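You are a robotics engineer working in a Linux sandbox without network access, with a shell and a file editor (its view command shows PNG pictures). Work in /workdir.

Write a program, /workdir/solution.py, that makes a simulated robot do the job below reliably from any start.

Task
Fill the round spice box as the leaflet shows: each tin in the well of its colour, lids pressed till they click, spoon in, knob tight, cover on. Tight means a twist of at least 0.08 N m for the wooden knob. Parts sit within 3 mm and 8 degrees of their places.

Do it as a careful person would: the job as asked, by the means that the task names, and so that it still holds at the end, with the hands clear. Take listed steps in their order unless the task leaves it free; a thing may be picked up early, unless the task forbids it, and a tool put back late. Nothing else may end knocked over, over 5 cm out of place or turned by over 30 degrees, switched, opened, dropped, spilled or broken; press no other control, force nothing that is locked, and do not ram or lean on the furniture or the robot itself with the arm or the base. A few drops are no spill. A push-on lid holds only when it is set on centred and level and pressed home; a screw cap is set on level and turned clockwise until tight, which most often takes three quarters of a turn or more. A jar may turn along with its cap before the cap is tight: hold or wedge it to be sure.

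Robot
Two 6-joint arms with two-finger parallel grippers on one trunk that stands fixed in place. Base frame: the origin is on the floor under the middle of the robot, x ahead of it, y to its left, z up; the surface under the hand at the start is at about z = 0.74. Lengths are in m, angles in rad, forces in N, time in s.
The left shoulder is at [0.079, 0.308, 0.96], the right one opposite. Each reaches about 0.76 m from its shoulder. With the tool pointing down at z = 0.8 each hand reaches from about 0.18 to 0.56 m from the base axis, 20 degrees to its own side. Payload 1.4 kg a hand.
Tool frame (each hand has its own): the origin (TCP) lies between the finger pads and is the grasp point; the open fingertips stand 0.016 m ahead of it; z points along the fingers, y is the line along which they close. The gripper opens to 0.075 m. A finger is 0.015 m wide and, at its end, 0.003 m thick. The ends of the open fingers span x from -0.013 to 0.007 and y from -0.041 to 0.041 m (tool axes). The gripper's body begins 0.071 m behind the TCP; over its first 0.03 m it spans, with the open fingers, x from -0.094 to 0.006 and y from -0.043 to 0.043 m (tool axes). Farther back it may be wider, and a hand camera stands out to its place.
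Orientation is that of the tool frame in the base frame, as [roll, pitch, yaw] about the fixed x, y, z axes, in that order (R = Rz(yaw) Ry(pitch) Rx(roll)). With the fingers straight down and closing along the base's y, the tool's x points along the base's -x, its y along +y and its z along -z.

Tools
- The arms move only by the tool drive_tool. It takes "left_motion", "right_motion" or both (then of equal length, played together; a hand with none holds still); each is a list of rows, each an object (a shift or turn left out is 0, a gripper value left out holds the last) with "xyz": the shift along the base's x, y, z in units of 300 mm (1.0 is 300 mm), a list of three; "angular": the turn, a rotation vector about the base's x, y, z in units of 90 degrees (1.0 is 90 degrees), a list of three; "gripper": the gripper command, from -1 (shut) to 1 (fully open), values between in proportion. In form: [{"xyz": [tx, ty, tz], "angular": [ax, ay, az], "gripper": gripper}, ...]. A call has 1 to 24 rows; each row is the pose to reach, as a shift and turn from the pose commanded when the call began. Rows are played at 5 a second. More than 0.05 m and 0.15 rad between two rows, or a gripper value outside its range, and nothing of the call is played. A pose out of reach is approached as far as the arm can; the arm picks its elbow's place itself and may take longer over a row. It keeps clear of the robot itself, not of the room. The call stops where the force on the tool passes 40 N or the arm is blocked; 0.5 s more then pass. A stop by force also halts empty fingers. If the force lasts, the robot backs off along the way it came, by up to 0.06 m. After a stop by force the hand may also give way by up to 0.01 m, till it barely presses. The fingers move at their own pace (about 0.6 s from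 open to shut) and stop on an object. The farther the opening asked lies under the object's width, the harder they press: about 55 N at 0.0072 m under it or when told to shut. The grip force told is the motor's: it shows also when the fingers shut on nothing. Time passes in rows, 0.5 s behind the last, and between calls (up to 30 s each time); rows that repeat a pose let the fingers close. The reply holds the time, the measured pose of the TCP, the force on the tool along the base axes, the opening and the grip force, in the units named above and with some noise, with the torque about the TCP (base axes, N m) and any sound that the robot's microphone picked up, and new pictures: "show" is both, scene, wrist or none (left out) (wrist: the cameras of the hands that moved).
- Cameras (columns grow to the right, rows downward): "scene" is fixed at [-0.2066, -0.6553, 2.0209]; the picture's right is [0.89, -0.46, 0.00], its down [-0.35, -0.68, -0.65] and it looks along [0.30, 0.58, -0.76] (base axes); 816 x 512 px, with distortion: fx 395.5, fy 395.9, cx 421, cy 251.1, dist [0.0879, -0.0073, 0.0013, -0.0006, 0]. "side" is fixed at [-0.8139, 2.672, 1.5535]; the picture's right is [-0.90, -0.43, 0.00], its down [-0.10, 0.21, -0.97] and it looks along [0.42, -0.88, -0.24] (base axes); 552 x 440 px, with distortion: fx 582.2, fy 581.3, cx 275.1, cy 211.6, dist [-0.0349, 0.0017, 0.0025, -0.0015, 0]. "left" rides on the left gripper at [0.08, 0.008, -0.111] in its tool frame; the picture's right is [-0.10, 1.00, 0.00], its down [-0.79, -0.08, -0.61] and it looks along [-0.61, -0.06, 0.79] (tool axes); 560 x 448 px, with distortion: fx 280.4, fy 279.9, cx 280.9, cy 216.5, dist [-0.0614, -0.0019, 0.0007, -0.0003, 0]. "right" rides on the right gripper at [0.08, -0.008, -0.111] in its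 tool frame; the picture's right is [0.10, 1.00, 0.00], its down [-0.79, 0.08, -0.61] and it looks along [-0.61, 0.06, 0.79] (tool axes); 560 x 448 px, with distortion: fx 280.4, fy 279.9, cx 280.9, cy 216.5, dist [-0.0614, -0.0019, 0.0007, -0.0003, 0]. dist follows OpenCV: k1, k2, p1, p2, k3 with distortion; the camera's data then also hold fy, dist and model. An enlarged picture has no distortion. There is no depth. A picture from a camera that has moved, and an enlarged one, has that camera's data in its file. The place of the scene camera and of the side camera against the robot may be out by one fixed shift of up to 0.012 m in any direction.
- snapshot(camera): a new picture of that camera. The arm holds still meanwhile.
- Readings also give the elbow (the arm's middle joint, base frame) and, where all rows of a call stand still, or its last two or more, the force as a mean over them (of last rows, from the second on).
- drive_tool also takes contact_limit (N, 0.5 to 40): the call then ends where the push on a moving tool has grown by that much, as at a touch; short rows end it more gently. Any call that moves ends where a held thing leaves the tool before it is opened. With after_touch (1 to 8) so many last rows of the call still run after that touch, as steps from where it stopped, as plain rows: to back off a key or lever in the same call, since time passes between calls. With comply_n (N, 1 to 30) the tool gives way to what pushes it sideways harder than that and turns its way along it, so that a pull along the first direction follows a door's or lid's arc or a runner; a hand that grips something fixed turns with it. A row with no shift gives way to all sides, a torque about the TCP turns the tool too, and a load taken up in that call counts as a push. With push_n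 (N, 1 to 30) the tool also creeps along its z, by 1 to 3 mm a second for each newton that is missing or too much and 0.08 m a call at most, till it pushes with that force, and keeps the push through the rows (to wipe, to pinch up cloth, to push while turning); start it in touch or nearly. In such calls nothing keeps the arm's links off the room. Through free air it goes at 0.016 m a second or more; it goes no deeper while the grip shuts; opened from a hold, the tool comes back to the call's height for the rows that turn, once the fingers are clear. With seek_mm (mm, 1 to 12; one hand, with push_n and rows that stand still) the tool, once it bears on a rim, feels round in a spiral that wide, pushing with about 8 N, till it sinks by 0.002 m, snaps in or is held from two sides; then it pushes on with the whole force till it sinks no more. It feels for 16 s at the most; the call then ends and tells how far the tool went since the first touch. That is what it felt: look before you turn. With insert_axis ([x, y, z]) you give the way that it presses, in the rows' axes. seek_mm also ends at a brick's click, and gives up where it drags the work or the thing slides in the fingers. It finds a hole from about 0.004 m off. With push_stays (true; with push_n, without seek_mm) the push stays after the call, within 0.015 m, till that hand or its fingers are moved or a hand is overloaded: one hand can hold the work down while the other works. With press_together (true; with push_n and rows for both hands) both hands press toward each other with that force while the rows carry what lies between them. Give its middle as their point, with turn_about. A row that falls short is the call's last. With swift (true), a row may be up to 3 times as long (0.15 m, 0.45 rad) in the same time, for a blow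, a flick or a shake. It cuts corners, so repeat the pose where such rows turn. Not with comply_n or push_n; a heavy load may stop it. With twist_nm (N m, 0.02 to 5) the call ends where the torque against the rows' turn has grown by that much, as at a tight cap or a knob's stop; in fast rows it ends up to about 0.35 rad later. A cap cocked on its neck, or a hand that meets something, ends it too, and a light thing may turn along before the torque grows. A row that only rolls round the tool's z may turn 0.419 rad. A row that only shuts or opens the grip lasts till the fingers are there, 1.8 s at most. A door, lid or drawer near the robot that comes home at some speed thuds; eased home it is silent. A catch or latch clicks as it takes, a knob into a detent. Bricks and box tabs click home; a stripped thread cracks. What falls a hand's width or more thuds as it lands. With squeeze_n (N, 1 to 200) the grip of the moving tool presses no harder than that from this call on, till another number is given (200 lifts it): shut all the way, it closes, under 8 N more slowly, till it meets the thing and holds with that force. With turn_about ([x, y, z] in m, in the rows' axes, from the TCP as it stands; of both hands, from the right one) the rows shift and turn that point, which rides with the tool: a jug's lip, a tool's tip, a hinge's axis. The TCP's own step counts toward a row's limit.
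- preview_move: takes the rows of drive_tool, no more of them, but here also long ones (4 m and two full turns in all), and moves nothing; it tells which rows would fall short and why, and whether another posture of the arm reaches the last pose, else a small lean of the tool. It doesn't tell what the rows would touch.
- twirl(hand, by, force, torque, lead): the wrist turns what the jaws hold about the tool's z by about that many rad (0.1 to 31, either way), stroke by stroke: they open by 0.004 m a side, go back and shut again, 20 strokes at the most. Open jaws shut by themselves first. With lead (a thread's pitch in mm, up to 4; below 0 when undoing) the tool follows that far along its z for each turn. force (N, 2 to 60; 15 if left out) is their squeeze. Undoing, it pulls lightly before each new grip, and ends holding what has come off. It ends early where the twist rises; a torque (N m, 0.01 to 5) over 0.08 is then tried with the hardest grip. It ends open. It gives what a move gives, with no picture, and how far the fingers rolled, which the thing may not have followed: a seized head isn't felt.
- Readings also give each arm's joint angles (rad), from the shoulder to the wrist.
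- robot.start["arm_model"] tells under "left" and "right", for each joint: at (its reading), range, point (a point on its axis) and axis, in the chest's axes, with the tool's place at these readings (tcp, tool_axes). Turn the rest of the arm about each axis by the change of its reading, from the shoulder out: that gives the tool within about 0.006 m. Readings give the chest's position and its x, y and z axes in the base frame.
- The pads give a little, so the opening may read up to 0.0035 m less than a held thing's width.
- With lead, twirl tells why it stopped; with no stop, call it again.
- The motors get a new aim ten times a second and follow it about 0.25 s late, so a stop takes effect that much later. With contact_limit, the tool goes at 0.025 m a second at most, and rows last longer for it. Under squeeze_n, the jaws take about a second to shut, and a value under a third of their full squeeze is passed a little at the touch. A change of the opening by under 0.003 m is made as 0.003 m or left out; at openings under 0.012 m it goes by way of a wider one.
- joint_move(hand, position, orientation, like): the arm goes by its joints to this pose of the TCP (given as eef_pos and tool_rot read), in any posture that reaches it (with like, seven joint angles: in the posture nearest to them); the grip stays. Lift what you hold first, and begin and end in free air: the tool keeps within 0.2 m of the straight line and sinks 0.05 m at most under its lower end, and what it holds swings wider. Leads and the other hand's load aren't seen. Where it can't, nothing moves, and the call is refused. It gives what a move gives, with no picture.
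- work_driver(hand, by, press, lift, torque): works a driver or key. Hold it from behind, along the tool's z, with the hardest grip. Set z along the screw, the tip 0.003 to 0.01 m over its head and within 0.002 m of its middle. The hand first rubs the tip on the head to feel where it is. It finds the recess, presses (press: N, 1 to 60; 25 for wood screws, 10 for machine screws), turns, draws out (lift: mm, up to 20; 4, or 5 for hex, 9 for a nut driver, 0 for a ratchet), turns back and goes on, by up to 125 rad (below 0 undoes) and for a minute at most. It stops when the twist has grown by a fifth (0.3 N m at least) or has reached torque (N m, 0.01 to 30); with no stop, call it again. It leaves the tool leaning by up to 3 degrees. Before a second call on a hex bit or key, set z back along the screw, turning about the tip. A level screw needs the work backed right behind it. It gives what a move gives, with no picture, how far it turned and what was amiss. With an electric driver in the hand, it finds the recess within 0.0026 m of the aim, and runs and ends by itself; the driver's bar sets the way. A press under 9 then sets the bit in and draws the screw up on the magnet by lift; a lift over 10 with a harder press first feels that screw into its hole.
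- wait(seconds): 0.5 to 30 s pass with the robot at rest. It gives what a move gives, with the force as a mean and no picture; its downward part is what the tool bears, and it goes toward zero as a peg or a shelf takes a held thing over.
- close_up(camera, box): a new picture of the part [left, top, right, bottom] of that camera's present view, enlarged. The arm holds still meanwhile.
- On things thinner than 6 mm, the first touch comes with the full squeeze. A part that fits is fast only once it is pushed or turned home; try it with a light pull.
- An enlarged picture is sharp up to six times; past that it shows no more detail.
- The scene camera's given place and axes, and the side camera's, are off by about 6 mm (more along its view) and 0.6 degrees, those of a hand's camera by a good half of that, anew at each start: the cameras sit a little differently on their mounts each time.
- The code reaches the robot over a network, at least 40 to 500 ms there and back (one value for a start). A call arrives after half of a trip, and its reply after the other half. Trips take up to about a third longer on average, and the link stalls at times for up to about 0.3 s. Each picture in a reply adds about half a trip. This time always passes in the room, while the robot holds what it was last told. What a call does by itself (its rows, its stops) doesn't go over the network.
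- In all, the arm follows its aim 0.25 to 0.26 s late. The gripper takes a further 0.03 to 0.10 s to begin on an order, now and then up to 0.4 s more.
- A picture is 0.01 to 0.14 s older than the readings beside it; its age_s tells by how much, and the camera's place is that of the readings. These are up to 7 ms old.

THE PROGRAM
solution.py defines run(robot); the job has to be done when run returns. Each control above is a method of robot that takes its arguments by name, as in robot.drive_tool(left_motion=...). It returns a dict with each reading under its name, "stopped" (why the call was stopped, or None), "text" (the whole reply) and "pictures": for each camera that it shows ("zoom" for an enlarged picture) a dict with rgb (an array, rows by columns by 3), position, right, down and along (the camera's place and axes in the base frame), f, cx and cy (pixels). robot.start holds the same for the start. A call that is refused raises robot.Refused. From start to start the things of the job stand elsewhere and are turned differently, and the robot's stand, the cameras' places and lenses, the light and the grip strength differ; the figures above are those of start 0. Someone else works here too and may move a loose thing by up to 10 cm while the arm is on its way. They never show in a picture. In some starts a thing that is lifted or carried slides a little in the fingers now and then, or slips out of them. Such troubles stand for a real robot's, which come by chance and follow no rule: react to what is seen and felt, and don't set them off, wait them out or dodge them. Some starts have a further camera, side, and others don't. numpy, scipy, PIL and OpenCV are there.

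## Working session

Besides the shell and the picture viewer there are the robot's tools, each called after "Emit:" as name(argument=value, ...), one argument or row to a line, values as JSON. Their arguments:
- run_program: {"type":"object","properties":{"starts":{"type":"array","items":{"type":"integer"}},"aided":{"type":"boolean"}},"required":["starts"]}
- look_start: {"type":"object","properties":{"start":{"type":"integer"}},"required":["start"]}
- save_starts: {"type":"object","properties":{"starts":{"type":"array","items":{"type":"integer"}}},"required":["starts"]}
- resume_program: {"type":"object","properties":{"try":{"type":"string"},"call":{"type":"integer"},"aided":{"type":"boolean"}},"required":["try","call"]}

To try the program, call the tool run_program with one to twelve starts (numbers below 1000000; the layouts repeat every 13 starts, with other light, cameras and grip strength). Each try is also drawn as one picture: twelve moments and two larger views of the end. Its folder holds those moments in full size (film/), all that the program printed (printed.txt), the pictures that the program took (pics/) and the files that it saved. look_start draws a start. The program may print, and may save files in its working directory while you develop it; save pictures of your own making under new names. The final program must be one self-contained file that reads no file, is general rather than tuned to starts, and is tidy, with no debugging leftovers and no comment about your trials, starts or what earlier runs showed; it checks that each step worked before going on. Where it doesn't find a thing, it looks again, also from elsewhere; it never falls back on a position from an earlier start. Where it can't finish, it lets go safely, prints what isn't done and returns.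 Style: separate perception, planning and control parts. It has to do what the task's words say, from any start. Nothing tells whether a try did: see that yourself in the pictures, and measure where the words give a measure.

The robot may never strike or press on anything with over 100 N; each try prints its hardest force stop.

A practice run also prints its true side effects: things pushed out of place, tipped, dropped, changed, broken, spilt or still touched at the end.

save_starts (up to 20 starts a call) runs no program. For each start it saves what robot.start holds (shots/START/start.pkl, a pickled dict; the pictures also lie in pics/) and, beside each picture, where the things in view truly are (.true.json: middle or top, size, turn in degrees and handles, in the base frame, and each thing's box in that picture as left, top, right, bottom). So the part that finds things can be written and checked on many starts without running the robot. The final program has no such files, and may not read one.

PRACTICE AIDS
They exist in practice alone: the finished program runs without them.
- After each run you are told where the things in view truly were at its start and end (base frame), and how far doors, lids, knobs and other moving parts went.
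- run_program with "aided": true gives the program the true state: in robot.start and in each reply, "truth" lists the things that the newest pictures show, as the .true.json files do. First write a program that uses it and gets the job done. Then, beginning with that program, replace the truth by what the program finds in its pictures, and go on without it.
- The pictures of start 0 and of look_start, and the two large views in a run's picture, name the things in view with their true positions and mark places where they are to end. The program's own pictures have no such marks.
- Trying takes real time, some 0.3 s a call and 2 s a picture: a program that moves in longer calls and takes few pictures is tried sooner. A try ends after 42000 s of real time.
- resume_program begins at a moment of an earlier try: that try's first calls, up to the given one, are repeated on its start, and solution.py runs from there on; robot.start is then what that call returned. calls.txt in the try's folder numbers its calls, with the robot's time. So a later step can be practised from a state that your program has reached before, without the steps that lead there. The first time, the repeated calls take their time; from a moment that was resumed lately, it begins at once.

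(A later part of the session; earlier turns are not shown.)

```bash
cd /workdir && cat src/40_arm.py src/45_crew.py
```

```text
# ======================================================================================
# Control
# ======================================================================================

STIFFNESS = np.array([80.0, 80.0, 80.0, 10.0, 10.0, 10.0])      # N m per rad
FRICTION = np.array([0.33, 1.22, 0.88, 0.82, 0.7, 0.68]) * DEG  # how far a joint trails its aim
DROOP = np.array([0.0, 0.1, 0.27, 0.0, 0.0, 0.0]) * DEG
JOG_START = np.array([0.66, 2.1, 1.32, 1.0, 1.05, 1.0]) * DEG   # the least jerk that moves a joint
JOG_GAIN = np.array([0.3, 0.64, 0.55, 0.45, 0.47, 0.5])         # its step for a further jerk
JOG_DOUBT = np.array([0.1, 0.1, 0.22, 0.1, 0.12, 0.12]) * DEG
STILL = np.array([0.03, 0.03, 0.03, 0.06, 0.08, 0.2]) * DEG     # steps too small to be made


class Stopped(Trouble):
    """The robot ended a move by itself."""


def read_pose(readings, hand):
    return Pose(readings[f"{hand}_eef_pos"],
                Rotation.from_euler("xyz", readings[f"{hand}_tool_rot"]).as_matrix())


def camera_pose(picture):
    axes = np.array([picture["right"], picture["down"], picture["along"]]).T
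    return Pose(picture["position"], Rotation.from_matrix(axes).as_matrix())


class Arm:
    """One arm with its camera.  Poses are true ones: readings with the joints' offsets.

    The joints are soft and stick, so each is aimed past its goal by what its friction takes."""

    def __init__(self, robot, hand):
        self.robot, self.hand = robot, hand
        self.readings = robot.start
        self.optics = robot.start["pictures"][hand]
        self.mount = read_pose(robot.start, hand).inverse() @ camera_pose(self.optics)
        self.finger_mount = self.mount
        self.load, self.in_hand = None, Pose()
        self.motors = inverse(hand, read_pose(robot.start, hand))
        self.offsets, self.ways = np.zeros((2, 6))
        self.learned = np.zeros((2, 6))
        self.jerks = np.array([JOG_START, JOG_START])
        self.aim = None
        self.heard = ""

    @property
    def joints(self):
        return self.motors + self.offsets

    @property
    def pose(self):
        return forward(self.hand, self.joints)

    @property
    def weight(self):
        return 0.0 if self.load is None else HOLDS[self.load.shape].weight

    @property
    def width(self):
        return self.readings[f"{self.hand}_gripper_width"]

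    @property
    def twist(self):
        """The torque that is felt against a clockwise turn, with the joints' friction."""
        return self.readings[f"{self.hand}_moment"][2]

    @property
    def is_empty(self):
        return self.width < 2.5 * MM

    # ---- pictures

    def view_of(self, picture):
        return View(picture, self.pose @ self.mount, self.pose, self.width)

    def find_fingers(self):
        """Corrects the camera's place on the gripper by where it sees the open fingers."""
        fit = fit_fingers(View(self.optics, self.mount), self.width)
        if fit.match > 0.6:
            self.mount = self.finger_mount = fit.pose.inverse() @ self.mount

    def look(self):
        return self.view_of(self.robot.snapshot(camera=self.hand)["pictures"][self.hand])

    def look_at(self, points, margin=8 * MM):
        """An enlarged picture of the part of the view that holds these points."""
        whole = self.view_of(self.optics)
        pixels = np.clip(whole.pixels(points), 0, whole.size)
        border = margin * whole.scale(np.mean(points, 0))
        share = np.max((np.ptp(pixels, axis=0) + 2 * border) / whole.size)
        if share > 0.9:
            return self.look()
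        size = max(share, 1 / 6) * whole.size
        corner = np.clip((pixels.min(0) + pixels.max(0) - size) / 2, 0, whole.size - size)
        reply = self.robot.close_up(camera=self.hand, box=[int(v) for v in (*corner, *(corner + size))])
        return self.view_of(reply["pictures"]["zoom"])

    # ---- calls

    def absorb(self, reply):
        self.readings, self.motors = reply, inverse(self.hand, read_pose(reply, self.hand))
        self.heard += str(reply.get("heard", ""))

    def take_over(self):
        """Makes the present pose the commanded one, when the command is no longer known."""
        self.aim, self.ways = self.motors.copy(), np.zeros(6)
        pose = forward(self.hand, self.aim)
        self.absorb(self.robot.joint_move(
            hand=self.hand, position=pose.p.tolist(),
            orientation=Rotation.from_matrix(pose.R).as_euler("xyz").tolist(),
            like=list(self.readings[f"{self.hand}_joint angles"])))

    def send(self, aims, **options):
        """Plays joint aims, one a row."""
        for first in range(0, len(aims), 24):
            origin = forward(self.hand, self.aim)
            poses = [forward(self.hand, aim) for aim in aims[first:first + 24]]
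            rows = [{"xyz": ((pose.p - origin.p) / 0.3).tolist(),
                     "angular": (turn_of(pose.R @ origin.R.T) / (np.pi / 2)).tolist()}
                    for pose in poses]
            reply = self.robot.drive_tool(**{f"{self.hand}_motion": rows}, **options)
            self.aim = aims[first:first + 24][-1].copy()
            self.absorb(reply)
            if reply["stopped"] or "out of reach" in reply["text"]:
                note("stopped", self.hand, reply["stopped"], reply["text"])  #D
                self.aim = None
                raise Stopped(f"the {self.hand} arm: {reply['stopped'] or 'out of reach'}")

    def paced(self, aims, speed):
        """Rows that go through joint aims, gently from and to rest, at no more than the speed."""
        poses = [forward(self.hand, aim) for aim in aims]
        rows = np.cumsum([0] + [max(np.linalg.norm(b.p - a.p) / min(speed / 5, 0.045),
                                    np.linalg.norm(turn_of(b.R @ a.R.T)) / min(speed, 0.135), 1e-6)
                                for a, b in zip(poses, poses[1:])])
        pace = np.ones(math.ceil(rows[-1]) + (2 if rows[-1] > 1.5 else 0))
        pace[[0, -1]] = 0.4
        marks = np.cumsum(pace) / pace.sum() * rows[-1]
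        return list(np.array([np.interp(marks, rows, joint) for joint in np.transpose(aims)]).T)

    def grip(self, width, squeeze=200):
        if self.aim is None:
            self.take_over()
        rows = [{"gripper": float(np.clip(2 * width / OPEN - 1, -1, 1))}] * 2
        self.absorb(self.robot.drive_tool(**{f"{self.hand}_motion": rows}, squeeze_n=squeeze))

    def open(self, width):
        if abs(width - self.width) > 3 * MM:
            self.grip(width)

    # ---- moves

    def give(self, motors, force, point=None):
        """How far a force at a point of the tool bends the joints."""
        point = forward(self.hand, motors).p if point is None else point
        return force @ jacobian(self.hand, motors, point)[:3] / STIFFNESS

    def lead(self, motors, ways):
        """How far the aims have to lie from the joints to move them those ways."""
        reach = apart(forward(self.hand, motors).p, ARM_BASE[self.hand])
        friction = FRICTION + np.eye(6)[1] * 2.5 * DEG * (reach - 0.4)
        return (ways * friction - DROOP + self.give(motors, self.weight * UP)
                + np.where(ways > 0, self.learned[1], self.learned[0]))

    def follow(self, legs, speed, free=True, force=0.0, **options):
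        """Moves along legs of poses, bearing down with a force.  In free air, it learns the friction
        from where it ends."""
        if self.aim is None:
            self.take_over()
        motors, ways, aim, run, rows = self.motors, self.ways, self.aim, np.zeros(6), []
        for leg in legs:
            aims = [aim]
            for joints in steadied([inverse(self.hand, pose) for pose in leg[1:]]):
                step = joints - self.offsets - motors
                step *= np.abs(step) > STILL
                run = np.where(step * ways < 0, 0, run) + np.abs(step)
                motors, ways = motors + step, np.where(step, np.sign(step), ways)
                aim = np.where(step, motors + self.lead(motors, ways), aim)
                aims.append(aim + self.give(motors, -force * UP))
            rows += self.paced(aims, speed) + aims[-1:]
        self.send(rows, **options)
        self.ways = ways
        note("follow", self.hand, (self.joints - inverse(self.hand, legs[-1][-1])) / DEG, ways, run / DEG, (self.pose.p - legs[-1][-1].p) / MM)  #D
        if free:
            self.learn(run > 0.6 * DEG)

    def learn(self, slid):
        surprise = self.aim - self.motors - self.lead(self.motors, self.ways)
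        for joint in np.flatnonzero(slid & (np.abs(surprise) < 1.2 * DEG)):
            self.learned[int(self.ways[joint] > 0), joint] += 0.25 * surprise[joint]

    def move(self, goal, speed=0.06, free=True):
        self.follow([line(self.pose, goal)], speed, free)

    def correct(self, goal, point, tolerance, dipping=False):
        """One small correction toward a goal, for a point of the tool.  Tells whether none was needed.

        tolerance: in place, in lean and in yaw.  If dipping, a dip is to do the rest of the way."""
        pose, weights = self.pose, 1 / np.array(tolerance)[[0, 0, 0, 1, 1, 2]]
        error = np.r_[goal.place(point) - pose.place(point), turn_of(goal.R @ pose.R.T)]
        effect = jacobian(self.hand, self.joints, pose.place(point))
        if dipping:
            swing = effect[:, 1] / effect[2, 1]
            error, effect = error - swing * error[2], effect - np.outer(swing, effect[2])
        note("correct", self.hand, error / np.repeat([MM, DEG], 3))  #D
        free = np.minimum(self.motors - JOINT_LOW, JOINT_HIGH - self.motors) > JOINT_RESERVE / 2
        step = best_steps(weights[:, None] * effect, weights * error, np.where(free, JOG_DOUBT, np.inf))
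        if np.linalg.norm(weights * error) < 1 or not step.any():
            return True
        self.jog(step * min(1, 1.5 * DEG / np.abs(step[:5]).max(initial=1e-6)))
        return False

    def settle(self, goal, point, tolerance, rounds=4):
        for _ in range(rounds):
            if self.correct(goal, point, tolerance):
                break

    def jog(self, step):
        """Small steps of the joints.  A steady pull would make them jump, so each gets a jerk."""
        ways = np.sign(step)
        side = (ways > 0).astype(int), np.arange(6)
        before, rest = self.motors, self.aim - self.ways * FRICTION
        jerk = ways * self.jerks[side] + step / JOG_GAIN
        self.send([rest, rest + jerk, rest + step, rest + step], swift=True)
        short = ways * (before + step - self.motors)
        note("jog", self.hand, step / DEG, (self.motors - before) / DEG, jerk / DEG)  #D
        self.jerks[side] += np.clip(0.4 * short / JOG_GAIN, -0.4 * DEG, 0.3 * DEG)
        self.ways = np.zeros(6)

    def resting_aim(self):
        return self.motors - DROOP + self.give(self.motors, self.weight * UP)

    def bear(self, force=0.0, point=PINCH):
        """Takes the strain out of the joints, and bears down on a point of the tool with a force."""
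        if self.aim is None:
            self.take_over()
        aim = self.resting_aim() + self.give(self.motors, -force * UP, self.pose.place(point))
        self.send(self.paced([self.aim, aim], 0.08) + [aim] * (2 if force else 1))
        self.ways = np.zeros(6)

    def dip(self, drop):
        """Lowers the tool by the shoulder alone, which is a surer way than by several joints."""
        step = drop / -jacobian(self.hand, self.joints, self.pose.p)[2, 1]
        self.follow([[self.pose, forward(self.hand, self.joints + step * np.eye(6)[1])]], 0.03, False)

LOOKOUTS = [(-40, 0.22), (-45, 0.38), (-15, 0.4), (12, 0.4), (35, 0.38), (45, 0.22), (0, 0.19)]


class Crew:
    """Both arms, of which one works at a time, and what they have seen."""

    def __init__(self, robot):
        self.arms = {hand: Arm(robot, hand) for hand in ARM_BASE}
        self.scene = Scene()
        self.parked = set()

    def travel(self, arm, goal, speed=0.25):
        """Takes an arm to a pose by a clear way, once the other is out of the way."""
        for other in self.arms.values():
            if other is not arm:
                self.park(other)
        self.parked.discard(arm)
        self.go(arm, goal, speed)

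    def go(self, arm, goal, speed):
        load = None if arm.load is None else arm.in_hand.place(arm.load.shape.skin)
        arm.follow(route(arm.hand, arm.pose, goal, self.scene.obstacles(arm.load), arm.width, load),
                   speed)

    def back_off(self, arm):
        """Lifts a hand clear of what it is at, drawing it in if the arm is too short to go straight up."""
        inward = level(heading(ARM_BASE[arm.hand] - arm.pose.p))
        ways = [arm.pose.moved(35 * MM * UP + drawn * inward) for drawn in (0, 0.01, 0.02)]
        if arm.pose.p[2] < COUNTER + 0.15:
            arm.move(next((pose for pose in ways if joint_room(arm.hand, pose) > -5 * DEG), ways[-1]))

    def holder(self, thing):
        return next((arm for arm in self.arms.values() if arm.load is thing), None)

    def park(self, arm):
        if arm not in self.parked:
            self.go(arm, stance(arm.hand, 45 * DEG, 0.22), 0.25)
            self.parked.add(arm)

    def lookouts(self, hand):
        return [stance(hand, course * DEG, radius) for course, radius in LOOKOUTS]

    def calibrate(self):
        """Finds the box, and from it the true joint angles of both arms."""
        sightings, views = [], []

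        def learn(arm, view, fit):
            sightings.append((arm.hand, arm.motors,
                              arm.finger_mount @ view.pose.inverse() @ fit.pose))
            views.append((view, fit.pose))
            errors, pose = solve_offsets(sightings, fit.pose)
            for hand, (offsets, camera_turn) in errors.items():
                self.arms[hand].offsets = offsets
                self.arms[hand].mount = camera_turn @ self.arms[hand].finger_mount
            self.scene.things = [Thing(BOX, pose), Thing(LEAFLET, Pose(pose.p + (0.14, 0, 0)))]
            note("calibrate", view, fit, sightings[-1], errors, pose)  #D

        self.scene.floor = COUNTER + 0.08
        for arm in self.arms.values():
            arm.find_fingers()
        for arm in self.arms.values():
            for pose in self.lookouts(arm.hand):
                self.travel(arm, pose)
                view = arm.look()
                if fit := spot_box(view):
                    learn(arm, view, fit)
                    break
            else:
                raise Trouble("the box is not to be seen")
            poses = list(viewpoints(arm.hand, self.scene.box.pose.p, (0.27, 0.33, 0.4),
                                    self.scene.obstacles(), asides=(0, -0.3, 0.3)))
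            for pose in spread_out(arm.hand, poses, 6):
                self.travel(arm, pose)
                box = self.scene.box
                view = arm.look_at(box.pose.place(BOX.skin), 15 * MM)
                fit = fit_shape(view, BOX, box.pose, leeway(9 * MM, 1.5 * DEG))
                if fit.match > 0.5 and fit.count > 150:
                    learn(arm, view, fit_shape(view, BOX, fit.pose, leeway(2 * MM, 0.5 * DEG)))
        self.scene.floor = COUNTER
        return name_colours(well_colours(views))

    def discover(self, arm, view, shapes=tuple(PARTS), area=SEARCHED):
        """Looks closer at whatever in the view seems to be a part that isn't known yet."""
        scene, tried = self.scene, []
        for shape in shapes:
            large = shape is COVER
            for score, pose in scan(view, shape, COUNTER + 3 * MM, 2 if large else 1, area=area):
                middle = pose.place(shape.height / 2 * UP)
                if (score < (0.33 if large else 0.42) or scene.explains(shape, pose)
                        or any(apart(middle, point) < 0.012 for point in tried)
                        or not view.shows(pose.place([shape.height * UP]), scene.without())[0]):
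                    continue
                tried.append(middle)
                close = arm.look_at(pose.place(shape.skin), 15 * MM)
                found = identify(close, middle, [COVER] if large else list(PARTS)[1:], scene.without())
                note("discover", close, shape, score, pose, found)  #D
                if found is not None:
                    scene.enter(found)

    def search(self, done):
        """Looks the counter over from one lookout after another, until done() holds."""
        near = self.scene.last_loss
        lookouts = [(arm, pose) for arm in self.arms.values() if arm.load is None
                    for pose in self.lookouts(arm.hand)]
        if near is None:
            lookouts.sort(key=lambda item: item[0] in self.parked)
        else:
            lookouts.sort(key=lambda item: apart(item[1].place((-0.06, 0, 0)), near))
        for shift in (np.zeros(3), np.array([0.02, 0.03, -0.05])):
            for arm, pose in lookouts:
                if done():
                    return True
                if joint_room(arm.hand, pose.moved(shift)) > 0:
                    arm.open(OPEN)
                    self.travel(arm, pose.moved(shift))
                    self.scene.views.append(arm.look())
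                    note("look", self.scene.views[-1], arm.hand)  #D
                    self.discover(arm, self.scene.views[-1])
        return done()

    def survey(self):
        scene = self.scene
        self.search(lambda: len(scene.views) >= 10 and
                    all(len(scene.of(shape)) >= count for shape, count in PARTS.items()))
        scene.of(LEAFLET)[0].pose = spot_leaflet(scene.views, scene.box.pose)
        note("scene", scene.things)  #D

    def inspect(self, arm, thing):
        """Measures a thing from close by, first by what it stands in, and sees what is round it."""
        scene, place, base = self.scene, thing.pose.p, thing.seat or thing
        view = arm.look_at(base.pose.place(base.shape.skin), 45 * MM)
        fit = fit_loose(view, base.shape, base.pose, scene.without(base))
        note("inspect", view, base, fit)  #D
        if fit.match < SURE:
            scene.lose(base)
            self.discover(arm, arm.look(), area=place[:2] + [[-0.16], [0.16]])
            raise Trouble(f"the {base} is not where it was")
        scene.move(base, fit.pose)
        if thing is not base:
            fit = fit_shape(view, thing.shape, thing.pose,
                            leeway(0.6 * MM, np.array([1.5, 1.5, 8]) * DEG), scene.without(thing))
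            note("inspect", view, thing, fit)  #D
            thing.pose = fit.pose
        for other in scene.without(thing):
            if other.shape in (TIN, LID) and other.seat is None and apart(other.pose.p, place) < 0.07:
                beside = fit_loose(view, other.shape, other.pose, scene.without(other))
                if beside.match > SURE and beside.count > 60:
                    other.pose = beside.pose
        self.discover(arm, view, (TIN, KNOB, LID), place[:2] + [[-0.08], [0.08]])

    def measure(self, view, base, shift):
        """Measures the box or the cover, with what is fitted to it."""
        scene = self.scene
        for spread in leeway(shift, shift / 0.25), leeway(0.7 * MM, 0.3 * DEG):
            fit = fit_assembly(view, base, scene.fitted(base), base.pose, spread, scene.apart_from(base))
            note("base", view, base, fit, scene.apart_from(base), scene.fitted(base))  #D
            if fit.match < 0.42 or not lies_flat(fit.pose):
                scene.lose(base)
                raise Trouble(f"the {base} is not where it was")
            scene.move(base, fit.pose)

    def relocate(self, base):
        """Finds the box or the cover again, from well above where it was."""
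        scene = self.scene
        for arm in sorted(self.arms.values(), key=lambda arm: arm in self.parked):
            poses = list(viewpoints(arm.hand, base.pose.p, (0.36, 0.42), scene.obstacles(arm.load),
                                    asides=(0,) if arm.load is None else (-0.3, 0.3)))
            for pose in spread_out(arm.hand, poses, 3) if poses else ():
                self.back_off(arm)
                self.travel(arm, pose)
                if arm.load is not None:
                    scene.move(arm.load, arm.pose @ arm.in_hand)
                view = arm.look()
                fit = spot_moved(view, base, scene.fitted(base), scene.without())
                note("base", view, base, fit, scene.without(), scene.fitted(base))  #D
                if fit.match > 0.5:
                    return scene.move(base, fit.pose)
        raise Trouble(f"the {base} is not to be seen")
```

```bash
cd /workdir && cat src/20_fit.py src/22_find.py
```

```text
# ======================================================================================
# Perception
# ======================================================================================

class View:
    """A picture, with the pose of its camera (x right, y down, z along)."""

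    def __init__(self, picture, pose, tool=None, width=OPEN):
        self.picture, self.pose, self.tool, self.width = picture, pose, tool, width
        self.rgb = picture["rgb"]
        self.focal = np.array([picture["f"], picture.get("fy", picture["f"])])
        self.centre = np.array([picture["cx"], picture["cy"]])
        self.lens = np.array(picture.get("dist", np.zeros(5)), float)
        self.size = np.array(self.rgb.shape[1::-1])
        self.blurred = {}

    def pixels(self, points):
        seen = self.pose.local(points).astype(np.asarray(points).dtype)
        depth = np.maximum(seen[..., 2], 1e-3)
        x, y = seen[..., 0] / depth, seen[..., 1] / depth
        if self.lens.any():
            k1, k2, p1, p2, _ = self.lens.tolist()
            r2 = np.minimum(x * x + y * y, 2.5)
            gain = 1 + r2 * (k1 + k2 * r2) + 2 * p1 * y + 2 * p2 * x
            x, y = x * gain + p2 * r2, y * gain + p1 * r2
        (fx, fy), (cx, cy) = self.focal.tolist(), self.centre.tolist()
        return np.stack([x * fx + cx, y * fy + cy], -1)

    def inside(self, points, border=4):
        pixels = self.pixels(points)
        return np.all((pixels > border) & (pixels < self.size - 1 - border), -1)

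    def scale(self, point):
        """Pixels per metre at that point."""
        return self.focal[0] / max(self.pose.local(point)[2], 0.03)

    def shows(self, points, others=()):
        """Which points are in the picture, and hidden neither by the gripper nor by others."""
        shown = self.inside(points)
        if others and shown.any():
            tubes = np.vstack([thing.tubes(thing.shape.solids) for thing in others])
            shown[shown] = ~behind_tubes(points[shown], self.pose.p, tubes, 0.0)
        if self.tool is not None and shown.any():
            shown[shown] = ~behind_hulls(self.tool.local(points[shown]), self.tool.local(self.pose.p),
                                         gripper_hulls(round(self.width, 3)))
        return shown

    def rays(self, pixels):
        optics = np.array([[self.focal[0], 0, self.centre[0]], [0, self.focal[1], self.centre[1]],
                           [0, 0, 1]])
        flat = cv2.undistortPoints(np.reshape(pixels, (-1, 1, 2)).astype(float), optics, self.lens)
        return np.c_[flat[:, 0], np.ones(len(flat))] @ self.pose.R.T

    @cached_property
    def gripper_mask(self):
        """The pixels that show the gripper."""
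        columns, rows = self.size // 4
        pixels = np.stack(np.meshgrid(np.arange(columns), np.arange(rows)), -1) * 4 + 1.5
        eye = self.tool.local(self.pose.p)
        hidden = behind_hulls(eye + self.rays(pixels) @ self.tool.R, eye,
                              gripper_hulls(round(self.width, 3)), 1.2 * MM)
        return cv2.resize(hidden.reshape(rows, columns).astype(np.uint8), tuple(self.size)) > 0

    def colours(self, points):
        return sample(cv2.GaussianBlur(self.rgb, (0, 0), 1.0), self.pixels(points)[None])[0] + 1.0

    @cached_property
    def warmth(self):
        """How far from white each pixel is; not a number on the gripper."""
        smooth = cv2.GaussianBlur(self.rgb.astype(np.float32), (0, 0), 1.0)
        return np.where(self.gripper_mask, np.nan, 1 - smooth.min(2) / (smooth.max(2) + 20))

    def probe(self, image, points):
        """An image's values at rows of points; not a number outside the picture."""
        pixels = self.pixels(points).astype(np.float32)
        return cv2.remap(image, pixels, None, cv2.INTER_NEAREST, borderValue=np.nan)

    @cached_property
    def tone(self):
        """The picture on a scale where the grain is about even."""
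        return cv2.GaussianBlur(16 * np.sqrt(self.rgb.astype(np.float32) + 4), (0, 0), 0.8)

    @cached_property
    def slopes(self):
        smooth = cv2.GaussianBlur(self.tone, (0, 0), 0.6)
        gx, gy = (cv2.Sobel(smooth, -1, *order, scale=1 / 8) for order in ((1, 0), (0, 1)))
        return (gx * gx - gy * gy).sum(2), 2 * (gx * gy).sum(2)

    @cached_property
    def grain(self):
        """The slope of tone that a plain surface shows."""
        return max(0.3, float(np.sqrt(np.percentile(np.hypot(*self.slopes), 40))))

    def edge_map(self, blur):
        """Edges of even strength, as harmonics of their direction, blurred by so many pixels."""
        if not self.blurred:
            power = np.hypot(*self.slopes) + 1e-9
            weight = power / (cv2.dilate(power, np.ones((5, 5))) + (2.5 * self.grain) ** 2)
            if self.tool is not None:
                weight *= ~self.gripper_mask
            self.blurred[0] = weight[..., None] * harmonics(*(s / power for s in self.slopes))
        if blur not in self.blurred:
            self.blurred[blur] = cv2.GaussianBlur(self.blurred[0], (0, 0), blur) * math.hypot(1, blur)
        return self.blurred[blur]


def harmonics(cos2, sin2):
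    return np.stack([cos2, sin2, 0.8 * (cos2 * cos2 - sin2 * sin2), 1.6 * cos2 * sin2], -1)


def sample(image, pixels):
    return cv2.remap(image, np.asarray(pixels, np.float32), None, cv2.INTER_LINEAR)


def behind_tubes(points, eye, tubes, slack):
    """Which points are hidden from the eye by upright tubes, these made thinner by slack."""
    ray = (eye - points)[:, None]
    start = points[:, None, :2] - tubes[:, :2]
    rise = np.where(np.abs(ray[..., 2]) < 1e-9, 1e-9, ray[..., 2])
    ends = [(z - points[:, 2:]) / rise for z in (tubes[:, 4] + slack, tubes[:, 5] - slack)]
    run = (ray[..., :2] ** 2).sum(-1) + 1e-12
    nearest = -(start * ray[..., :2]).sum(-1) / run
    miss = (start ** 2).sum(-1) - nearest ** 2 * run
    outer = np.sqrt(np.maximum((tubes[:, 3] - slack) ** 2 - miss, 0) / run)
    inner = np.sqrt(np.maximum((tubes[:, 2] + slack) ** 2 * (tubes[:, 2] > 0) - miss, 0) / run)
    enter = np.maximum(np.maximum(np.minimum(*ends), nearest - outer), 0)
    leave = np.minimum(np.minimum(np.maximum(*ends), nearest + outer), 1)
    return ((enter < leave) & ((enter < nearest - inner) | (leave > nearest + inner))).any(1)


def behind_hulls(points, eye, hulls, margin=0.7 * MM):
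    """Which points are hidden from the eye by convex bodies, these grown by the margin."""
    hidden = np.zeros(len(points), bool)
    for planes in hulls:
        rate = (eye - points) @ planes[:, :3].T + 1e-12
        crossing = (margin - planes[:, 3] - points @ planes[:, :3].T) / rate
        hidden |= (np.where(rate < 0, crossing, 0).max(1).clip(0)
                   < np.where(rate > 0, crossing, 1).min(1))
    return hidden


def outline(view, shape, pose, others=(), pitch=6):
    """The edges of a shape that the view shows: points so many pixels apart, and directions."""
    eye = pose.local(view.pose.p)
    points, along = shape.edges(eye, pitch / view.scale(pose.p))
    keep = ~behind_tubes(points, eye, shape.solids, 0.35 * MM)
    points, along = pose.place(points[keep]), along[keep] @ pose.R.T
    keep = view.shows(points, others)
    return points[keep], along[keep]


def edge_normals(view, points, along):
    step = view.pixels(points + 1e-4 * along) - view.pixels(points)
    step /= np.linalg.norm(step, axis=1, keepdims=True) + 1e-12
    return np.c_[step[:, 1], -step[:, 0]]


def support(view, placings, normals, blur):
    """How well each placing (a set of points) of an outline lies on the picture's edges."""
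    wanted = harmonics(normals[:, 0] ** 2 - normals[:, 1] ** 2, 2 * normals[:, 0] * normals[:, 1])
    found = sample(view.edge_map(blur), view.pixels(placings.astype(np.float32)))
    return found.reshape(len(found), -1) @ wanted.astype(np.float32).ravel() / len(normals)


def nearest_edges(view, points, normals, span):
    """How far along its normal each point is from an edge (pixels), and how clear that edge is."""
    steps = np.arange(-span - 1.5, span + 1.6, 0.5)
    across = view.pixels(points)[:, None] + steps[:, None] * normals[:, None]
    beside = np.c_[-normals[:, 1], normals[:, 0]][:, None]
    profile = sum(sample(view.tone, across + k * beside) for k in (-3, -1.5, 0, 1.5, 3)) / 5
    slope = np.linalg.norm(profile[:, 3:-1] - profile[:, 1:-3], axis=2)
    before, here, after = slope[:, :-2], slope[:, 1:-1], slope[:, 2:]
    place = steps[3:-3] + 0.25 * (before - after) / np.minimum(before - 2 * here + after, -1e-6)
    clear = ((here >= before) & (here > after)) * here ** 2 / (here ** 2 + (2 * view.grain) ** 2)
    best = np.arange(len(points)), np.argmax(clear / (1 + (steps[3:-3] / span) ** 2), 1)
    return np.clip(place[best], -span, span), clear[best]


def leeway(shift, rotation=0.0, axes=np.eye(3)):
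    """How far a pose may be off (one standard deviation) along and about the given axes."""
    spread = np.zeros((6, 6))
    spread[:3, :3], spread[3:, 3:] = axes * shift, axes * rotation
    return spread


@dataclass
class Fit:
    pose: Pose
    match: float = 0.0      # share of the outline that lies on edges
    count: int = 0          # points of the outline that are in view


def fit_outline(view, edges_at, guess, spread, pivot):
    """The pose near the guess whose outline, edges_at(pose), best fits the picture."""
    random = np.random.default_rng(0)

    def posed(u):
        step = spread @ u
        return Pose(pivot + step[:3] + turn(step[3:]) @ (guess.p - pivot), turn(step[3:]) @ guess.R)

    def linear(u):
        """The outline at u, its normals, and how its points move with u in space and in pixels."""
        points, along = edges_at(posed(u))
        if len(points) < 12:
            raise Unseen
        normals = edge_normals(view, points, along)
        lever = points - pivot - spread[:3] @ u
        moves = spread[:3].T[:, None] + np.cross(spread[3:].T[:, None], lever)
        rates = ((view.pixels(points + 0.01 * moves) - view.pixels(points)) * normals).sum(-1).T
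        return points, normals, moves, 100 * rates

    def search():
        """A cloud of poses, narrowed down on ever sharper edge maps."""
        best, cloud = np.zeros(6), None
        for blur in (8, 4, 2, 1):
            points, normals, moves, rates = linear(best)
            strength, modes = np.linalg.eigh(rates.T @ rates / len(rates))
            if cloud is None and math.sqrt(strength[-1]) < blur / 2 and blur > 1:
                continue
            some = random.permutation(len(points))[:200]
            stride = modes / np.sqrt(strength / (0.8 * blur) ** 2 + 3)
            for _ in range(2):
                if cloud is None:
                    trial = 1.4 * random.normal(size=(2500, 6))
                else:
                    trial = np.vstack([cloud, np.repeat(cloud, 14, 0)
                                       + random.normal(size=(14 * len(cloud), 6)) @ stride.T])
                placings = points[some] + np.tensordot(trial - best, moves[:, some], 1)
                score = support(view, placings, normals[some], blur) - 0.004 * (trial ** 2).sum(1)
                cloud = trial[np.argsort(-score)[:50]]
            best = cloud[0]
        return best

    try:
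        u = search()
        for span in (3, 2, 1.5):
            points, normals, _, rates = linear(u)
            offset, clear = nearest_edges(view, points, normals, span)
            step = np.zeros(6)
            for width in (span, 0.6 * span, 0.9):
                weight = clear / (1 + ((offset - rates @ step) / width) ** 2) ** 2
                normal = rates.T @ (rates * weight[:, None]) + np.eye(6)
                step = np.linalg.solve(normal, rates.T @ (weight * offset) - u)
            u = u + step
    except Unseen:
        return Fit(guess)
    match = np.mean(clear * (np.abs(offset - rates @ step) < 1.0))
    return Fit(posed(u), match, len(points))


class Unseen(Exception):
    """Too little of an outline is in view."""


def without_spin(spread, axis):
    return np.vstack([spread[:3], spread[3:] - np.outer(axis, axis @ spread[3:])])


def fit_shape(view, shape, guess, spread, others=()):
    if not shape.has_yaw:
        spread = without_spin(spread, guess.axis)
    return fit_outline(view, lambda pose: outline(view, shape, pose, others), guess, spread,
                       guess.place(shape.height / 2 * UP))


def fit_assembly(view, base, parts, guess, spread, others=()):
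    """Fits a base as one body with the parts that are fitted to it."""
    members = [Thing(thing.shape, guess @ base.pose.inverse() @ thing.pose) for thing in (base, *parts)]
    pieces = [outline(view, thing.shape, thing.pose, [*others, *(set(members) - {thing})])
              for thing in members]
    points, along = (np.vstack(piece) for piece in zip(*pieces))
    points, along = guess.local(points), along @ guess.R
    if not base.shape.has_yaw:
        spread = without_spin(spread, guess.axis)
    return fit_outline(view, lambda pose: (pose.place(points), along @ pose.R.T), guess, spread,
                       guess.place(base.shape.height * UP))


def fit_fingers(view, width):
    """Where the open fingers are, in a view whose own frame is the tool's."""
    points, along = [], []
    for a, b in zip(FINGER_OUTLINE, FINGER_OUTLINE[1:]):
        length = np.linalg.norm(b - a)
        shares = np.linspace(0.15, 0.85, 4 + int(length / (1.5 * MM)))[:, None]
        for mirror in ((1, 1, 1), (1, -1, 1)):
            points.append((a + shares * (b - a) + (0, width / 2, 0)) * mirror)
            along.append(np.tile((b - a) / length * mirror, (len(shares), 1)))
    points, along = np.vstack(points), np.vstack(along)
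    return fit_outline(view, lambda pose: (pose.place(points), along), Pose(),
                       leeway(3.5 * MM, 0.15 * DEG), np.zeros(3))

SEARCHED = np.array([[0.12, -0.8], [0.92, 0.8]])   # corners of the part of the counter in reach
SURE = 0.62                                         # the match from which a fit is believed
SPICES = {"turmeric": (150, 100, 22), "chili": (130, 42, 28), "salt": (150, 128, 108),
          "mint": (48, 68, 33), "cumin": (145, 66, 20), "mustard": (48, 39, 30),
          "coriander": (48, 64, 88)}


def grid(low, high, pitch, z=0.0):
    x, y = np.meshgrid(*(np.arange(a + pitch / 2, b, pitch) for a, b in zip(low, high)))
    return np.c_[x.ravel(), y.ravel(), np.full(x.size, z)]


def scan(view, shape, floor, blur=1, yaw=0.0, area=SEARCHED):
    """Places where the view may show that shape standing upright, as (score, pose), best first."""
    tile = 0.08
    places, scores = [], []
    for centre in grid(*area, tile, floor):
        scale = view.scale(centre)
        if not 400 < scale < 2500 or not view.inside(centre, -0.7 * tile * scale):
            continue
        pose = Pose(centre, turn(yaw * UP))
        eye = pose.local(view.pose.p)
        points, along = shape.edges(eye, max(3 / scale, shape.radius / 6))
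        keep = ~behind_tubes(points, eye, shape.solids, 0.35 * MM)
        points, along = pose.place(points[keep]), along[keep] @ pose.R.T
        shifts = grid((-tile / 2,) * 2, (tile / 2,) * 2, min(4 * MM * blur, 1.7 * blur / scale))
        places.append(centre + shifts)
        scores.append(support(view, points + shifts[:, None], edge_normals(view, points, along), blur))
    found = []
    if places:
        places, scores = np.vstack(places), np.concatenate(scores)
        while len(found) < 14 and scores.max() > 0:
            best = scores.argmax()
            found.append((scores[best], Pose(places[best], turn(yaw * UP))))
            scores[apart(places.T, places[best]) < max(shape.radius, 0.02)] = 0
    return found


def fit_loose(view, shape, pose, others, shift=6 * MM):
    """Fits a part that stands near the pose.  A lid may lie askew on something."""
    fit = fit_shape(view, shape, pose, leeway(shift, (7 if shape is LID else 1) * DEG), others)
    return fit_shape(view, shape, fit.pose, leeway(1.5 * MM, 1.5 * DEG), others)


def fit_nearest(view, thing, searches, others):
    """Fits a part by ever wider searches, each a guess and its leeway, until a fit is good.  A later
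    one has to be clearly better, for it is easily drawn to the bolder edges of something else."""
    best = Fit(thing.pose)
    for guess, spread in searches:
        if best.match < 0.7:
            fit = fit_shape(view, thing.shape, guess, spread, others)
            fit = fit_shape(view, thing.shape, fit.pose, spread / 3, others)
            best = fit if fit.match > 1.15 * best.match else best
    return best


def fit_held(view, thing, others):
    """Fits a part between the fingers, where it may have slid or swung."""
    spread = leeway(np.array([2, 1, 2]) * MM, np.array([1, 4, 1]) * DEG, view.tool.R)
    return fit_nearest(view, thing, [(thing.pose, k * spread) for k in (0.3, 1, 2.5)], others)


def fit_seated(view, thing, depth, others):
    """Fits a part in its seat of that depth, or stuck on its way in."""
    searches = [(thing.pose.raised(share * depth), leeway(size * MM, 1.5 * size * DEG))
                for share, size in ((0, 0.7), (0, 2), (0.5, 4), (1, 4))]
    return fit_nearest(view, thing, searches, others)


def sits(fit, seat):
    return (fit.match > 0.45 and np.linalg.norm(fit.pose.p - seat.p) < 2.8 * MM
            and fit.pose.axis @ seat.axis > np.cos(5 * DEG))


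def identify(view, middle, shapes, others):
    """The part, of one of these shapes, that the view shows about that point."""
    best_match, best = SURE, None
    for shape in shapes:
        ray = middle - view.pose.p
        foot = ray * (COUNTER + 3 * MM + shape.height / 2 - view.pose.p[2]) / ray[2]
        fit = fit_loose(view, shape, Pose(view.pose.p + foot - shape.height / 2 * UP), others)
        whole = outline(View(view.picture, view.pose), shape, fit.pose)[0]
        if fit.match > best_match and fit.count > max(40, 0.6 * len(whole)):
            best_match, best = fit.match, Thing(shape, fit.pose)
    if best is not None and best.shape is TIN:
        best.colour = tin_colour(view, best, others)
    return best if best is None or best.shape is not TIN or best.colour is not None else None


def tin_colour(view, tin, others):
    """The colour of a tin's wall near the rim, above its label."""
    wall = tin.pose.place([radius * MM * level(angle) + z * MM * UP for radius in (23, 25.2)
                           for z in (35, 37, 39) for angle in np.linspace(0, 2 * np.pi, 40)])
    wall = wall[view.shows(wall, [tin, *others])]
    return np.median(view.colours(wall), 0) if len(wall) > 30 else None


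def well_colours(views):
    """The colour of each well's floor, from views given with the box's pose in them."""
    floor = grid((-0.021, -0.021), (0.021, 0.021), 3 * MM, 0.8 * MM)
    floor = floor[np.hypot(*floor[:, :2].T) < 0.021]
    samples = [[np.full(3, 128.0)] for _ in WELL_SEATS]
    for view, pose in views:
        for found, seat in zip(samples, WELL_SEATS):
            points = (pose @ seat).place(floor)
            found.extend(view.colours(points)[view.shows(points, [Thing(BOX, pose)])])
    return [np.median(found, 0) for found in samples]


def colour_gaps(colours, others):
    """Squared differences between colours, mostly by hue."""
    def traits(rgb):
        total = np.sum(rgb, 1, keepdims=True)
        return np.c_[np.diff(rgb, axis=1) / total, 0.08 * np.log(total)]

    return ((traits(np.array(colours))[:, None] - traits(np.array(others))) ** 2).sum(2)


def name_colours(colours):
    """A different spice for each colour."""
    return [list(SPICES)[k] for k in
            linear_sum_assignment(colour_gaps(colours, list(SPICES.values())))[1]]


def roughness(views, places):
    """How strong the edges are that the views show round each place; infinite if none shows it."""
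    disc = np.array([radius * level(angle) for radius in (0.012, 0.024, 0.036)
                     for angle in np.linspace(0, 2 * np.pi, 12, endpoint=False)])
    spread = np.array([np.ptp(view.probe(view.warmth, places[:, None] + disc), axis=1)
                       for view in views])
    return np.ma.median(np.ma.masked_invalid(spread), 0).filled(np.inf)


def spot_box(view):
    """The fit of the box, if the view shows it.  The spoon's hole tells which way it is turned."""
    guesses = [found for yaw in (0, 15, 30, 45) for found in scan(view, BOX, COUNTER, 3, yaw * DEG)[:2]]
    guesses.sort(key=lambda found: -found[0])
    best = max((fit_shape(view, BOX, pose, leeway(10 * MM, 3.5 * DEG)) for _, pose in guesses[:4]),
               key=lambda fit: fit.match * fit.count, default=None)
    if best is None or best.match < 0.4:
        return None
    turned = [best.pose @ Pose(R=turn(k * 60 * DEG * UP)) for k in range(6)]
    holes = np.array([pose.place(np.r_[SPOON_HOLE, 29] * MM) for pose in turned])
    light = np.where(view.shows(holes), view.colours(holes).sum(1), np.nan)
    if np.isfinite(light).sum() < 3 or np.nanmin(light) > 0.7 * np.nanmedian(light):
        return None
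    return fit_shape(view, BOX, turned[np.nanargmin(light)], leeway(2 * MM, DEG))


def spot_moved(view, base, parts, others):
    """The best fit of a box or cover, with its parts, within a hand's width of where it was."""
    area = base.pose.p[:2] + [[-0.12], [0.12]]
    yaws = (0, -9, 9, -18, 18, -27, 27) if base.shape.has_yaw else (0,)
    fits = [fit_assembly(view, base, parts, pose.moved(0, yaw * DEG * UP), leeway(6 * MM, 3 * DEG), others)
            for _, pose in scan(view, base.shape, base.pose.p[2], 3, base.pose.yaw, area)[:2]
            for yaw in yaws]
    return max((fit for fit in fits if fit.count > 150 and lies_flat(fit.pose)),
               key=lambda fit: fit.match, default=Fit(base.pose))


def lies_flat(pose):
    return pose.lean < 5 * DEG and abs(pose.p[2] - COUNTER - 4 * MM) < 16 * MM


def spot_leaflet(views, box):
    """The pose of the leaflet's foot behind the box: a straight edge with white paper beyond it."""
    places = grid(box.p[:2] + (0.1, -0.2), box.p[:2] + (0.36, 0.2), 0.012, COUNTER)
    best_score, best = 0.0, Pose(box.p + (0.15, 0, 0))
    for yaw in np.arange(-24, 25, 3) * DEG:
        edge = places[:, None] + np.linspace(-0.2, 0.2, 17)[:, None] * level(yaw + np.pi / 2)
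        score = sum(np.nansum(view.probe(view.warmth, edge - 8 * MM * level(yaw))
                              - view.probe(view.warmth, edge + 8 * MM * level(yaw)), 1)
                    for view in views)
        if score.max() > best_score:
            best_score, best = score.max(), Pose(places[score.argmax()], turn(yaw * UP))
    return best


def solve_offsets(sightings, box):
    """The offsets of each arm's joints and the turn of its camera that make all sightings agree.

    A sighting is (hand, joint readings, pose of the box in the tool frame).  Also gives the box."""
    spread = np.r_[np.tile([0.5, 0.4, 0.4, 2.2, 2.2, 2.2, 0.4, 0.4, 0.4], 2) * DEG, 0.05, 0.05, 1.0]

    def unpack(u):
        x = u * spread
        errors = {hand: (part[:6], Pose(PINCH - turn(part[6:]) @ PINCH, turn(part[6:])))
                  for hand, part in zip(ARM_BASE, (x[:9], x[9:18]))}
        return errors, Pose((*(box.p[:2] + x[18:20]), COUNTER), turn((box.yaw + x[20]) * UP))

    def misfit(u):
        errors, pose = unpack(u)
        parts = [u]
        for hand, joints, seen in sightings:
            found = forward(hand, joints + errors[hand][0]) @ errors[hand][1] @ seen
            parts += [(found.p - pose.p) / MM, turn_of(found.R @ pose.R.T) / (0.3 * DEG)]
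        return np.concatenate(parts)

    return unpack(least_squares(misfit, np.zeros(21), loss="soft_l1", f_scale=2.5).x)
```

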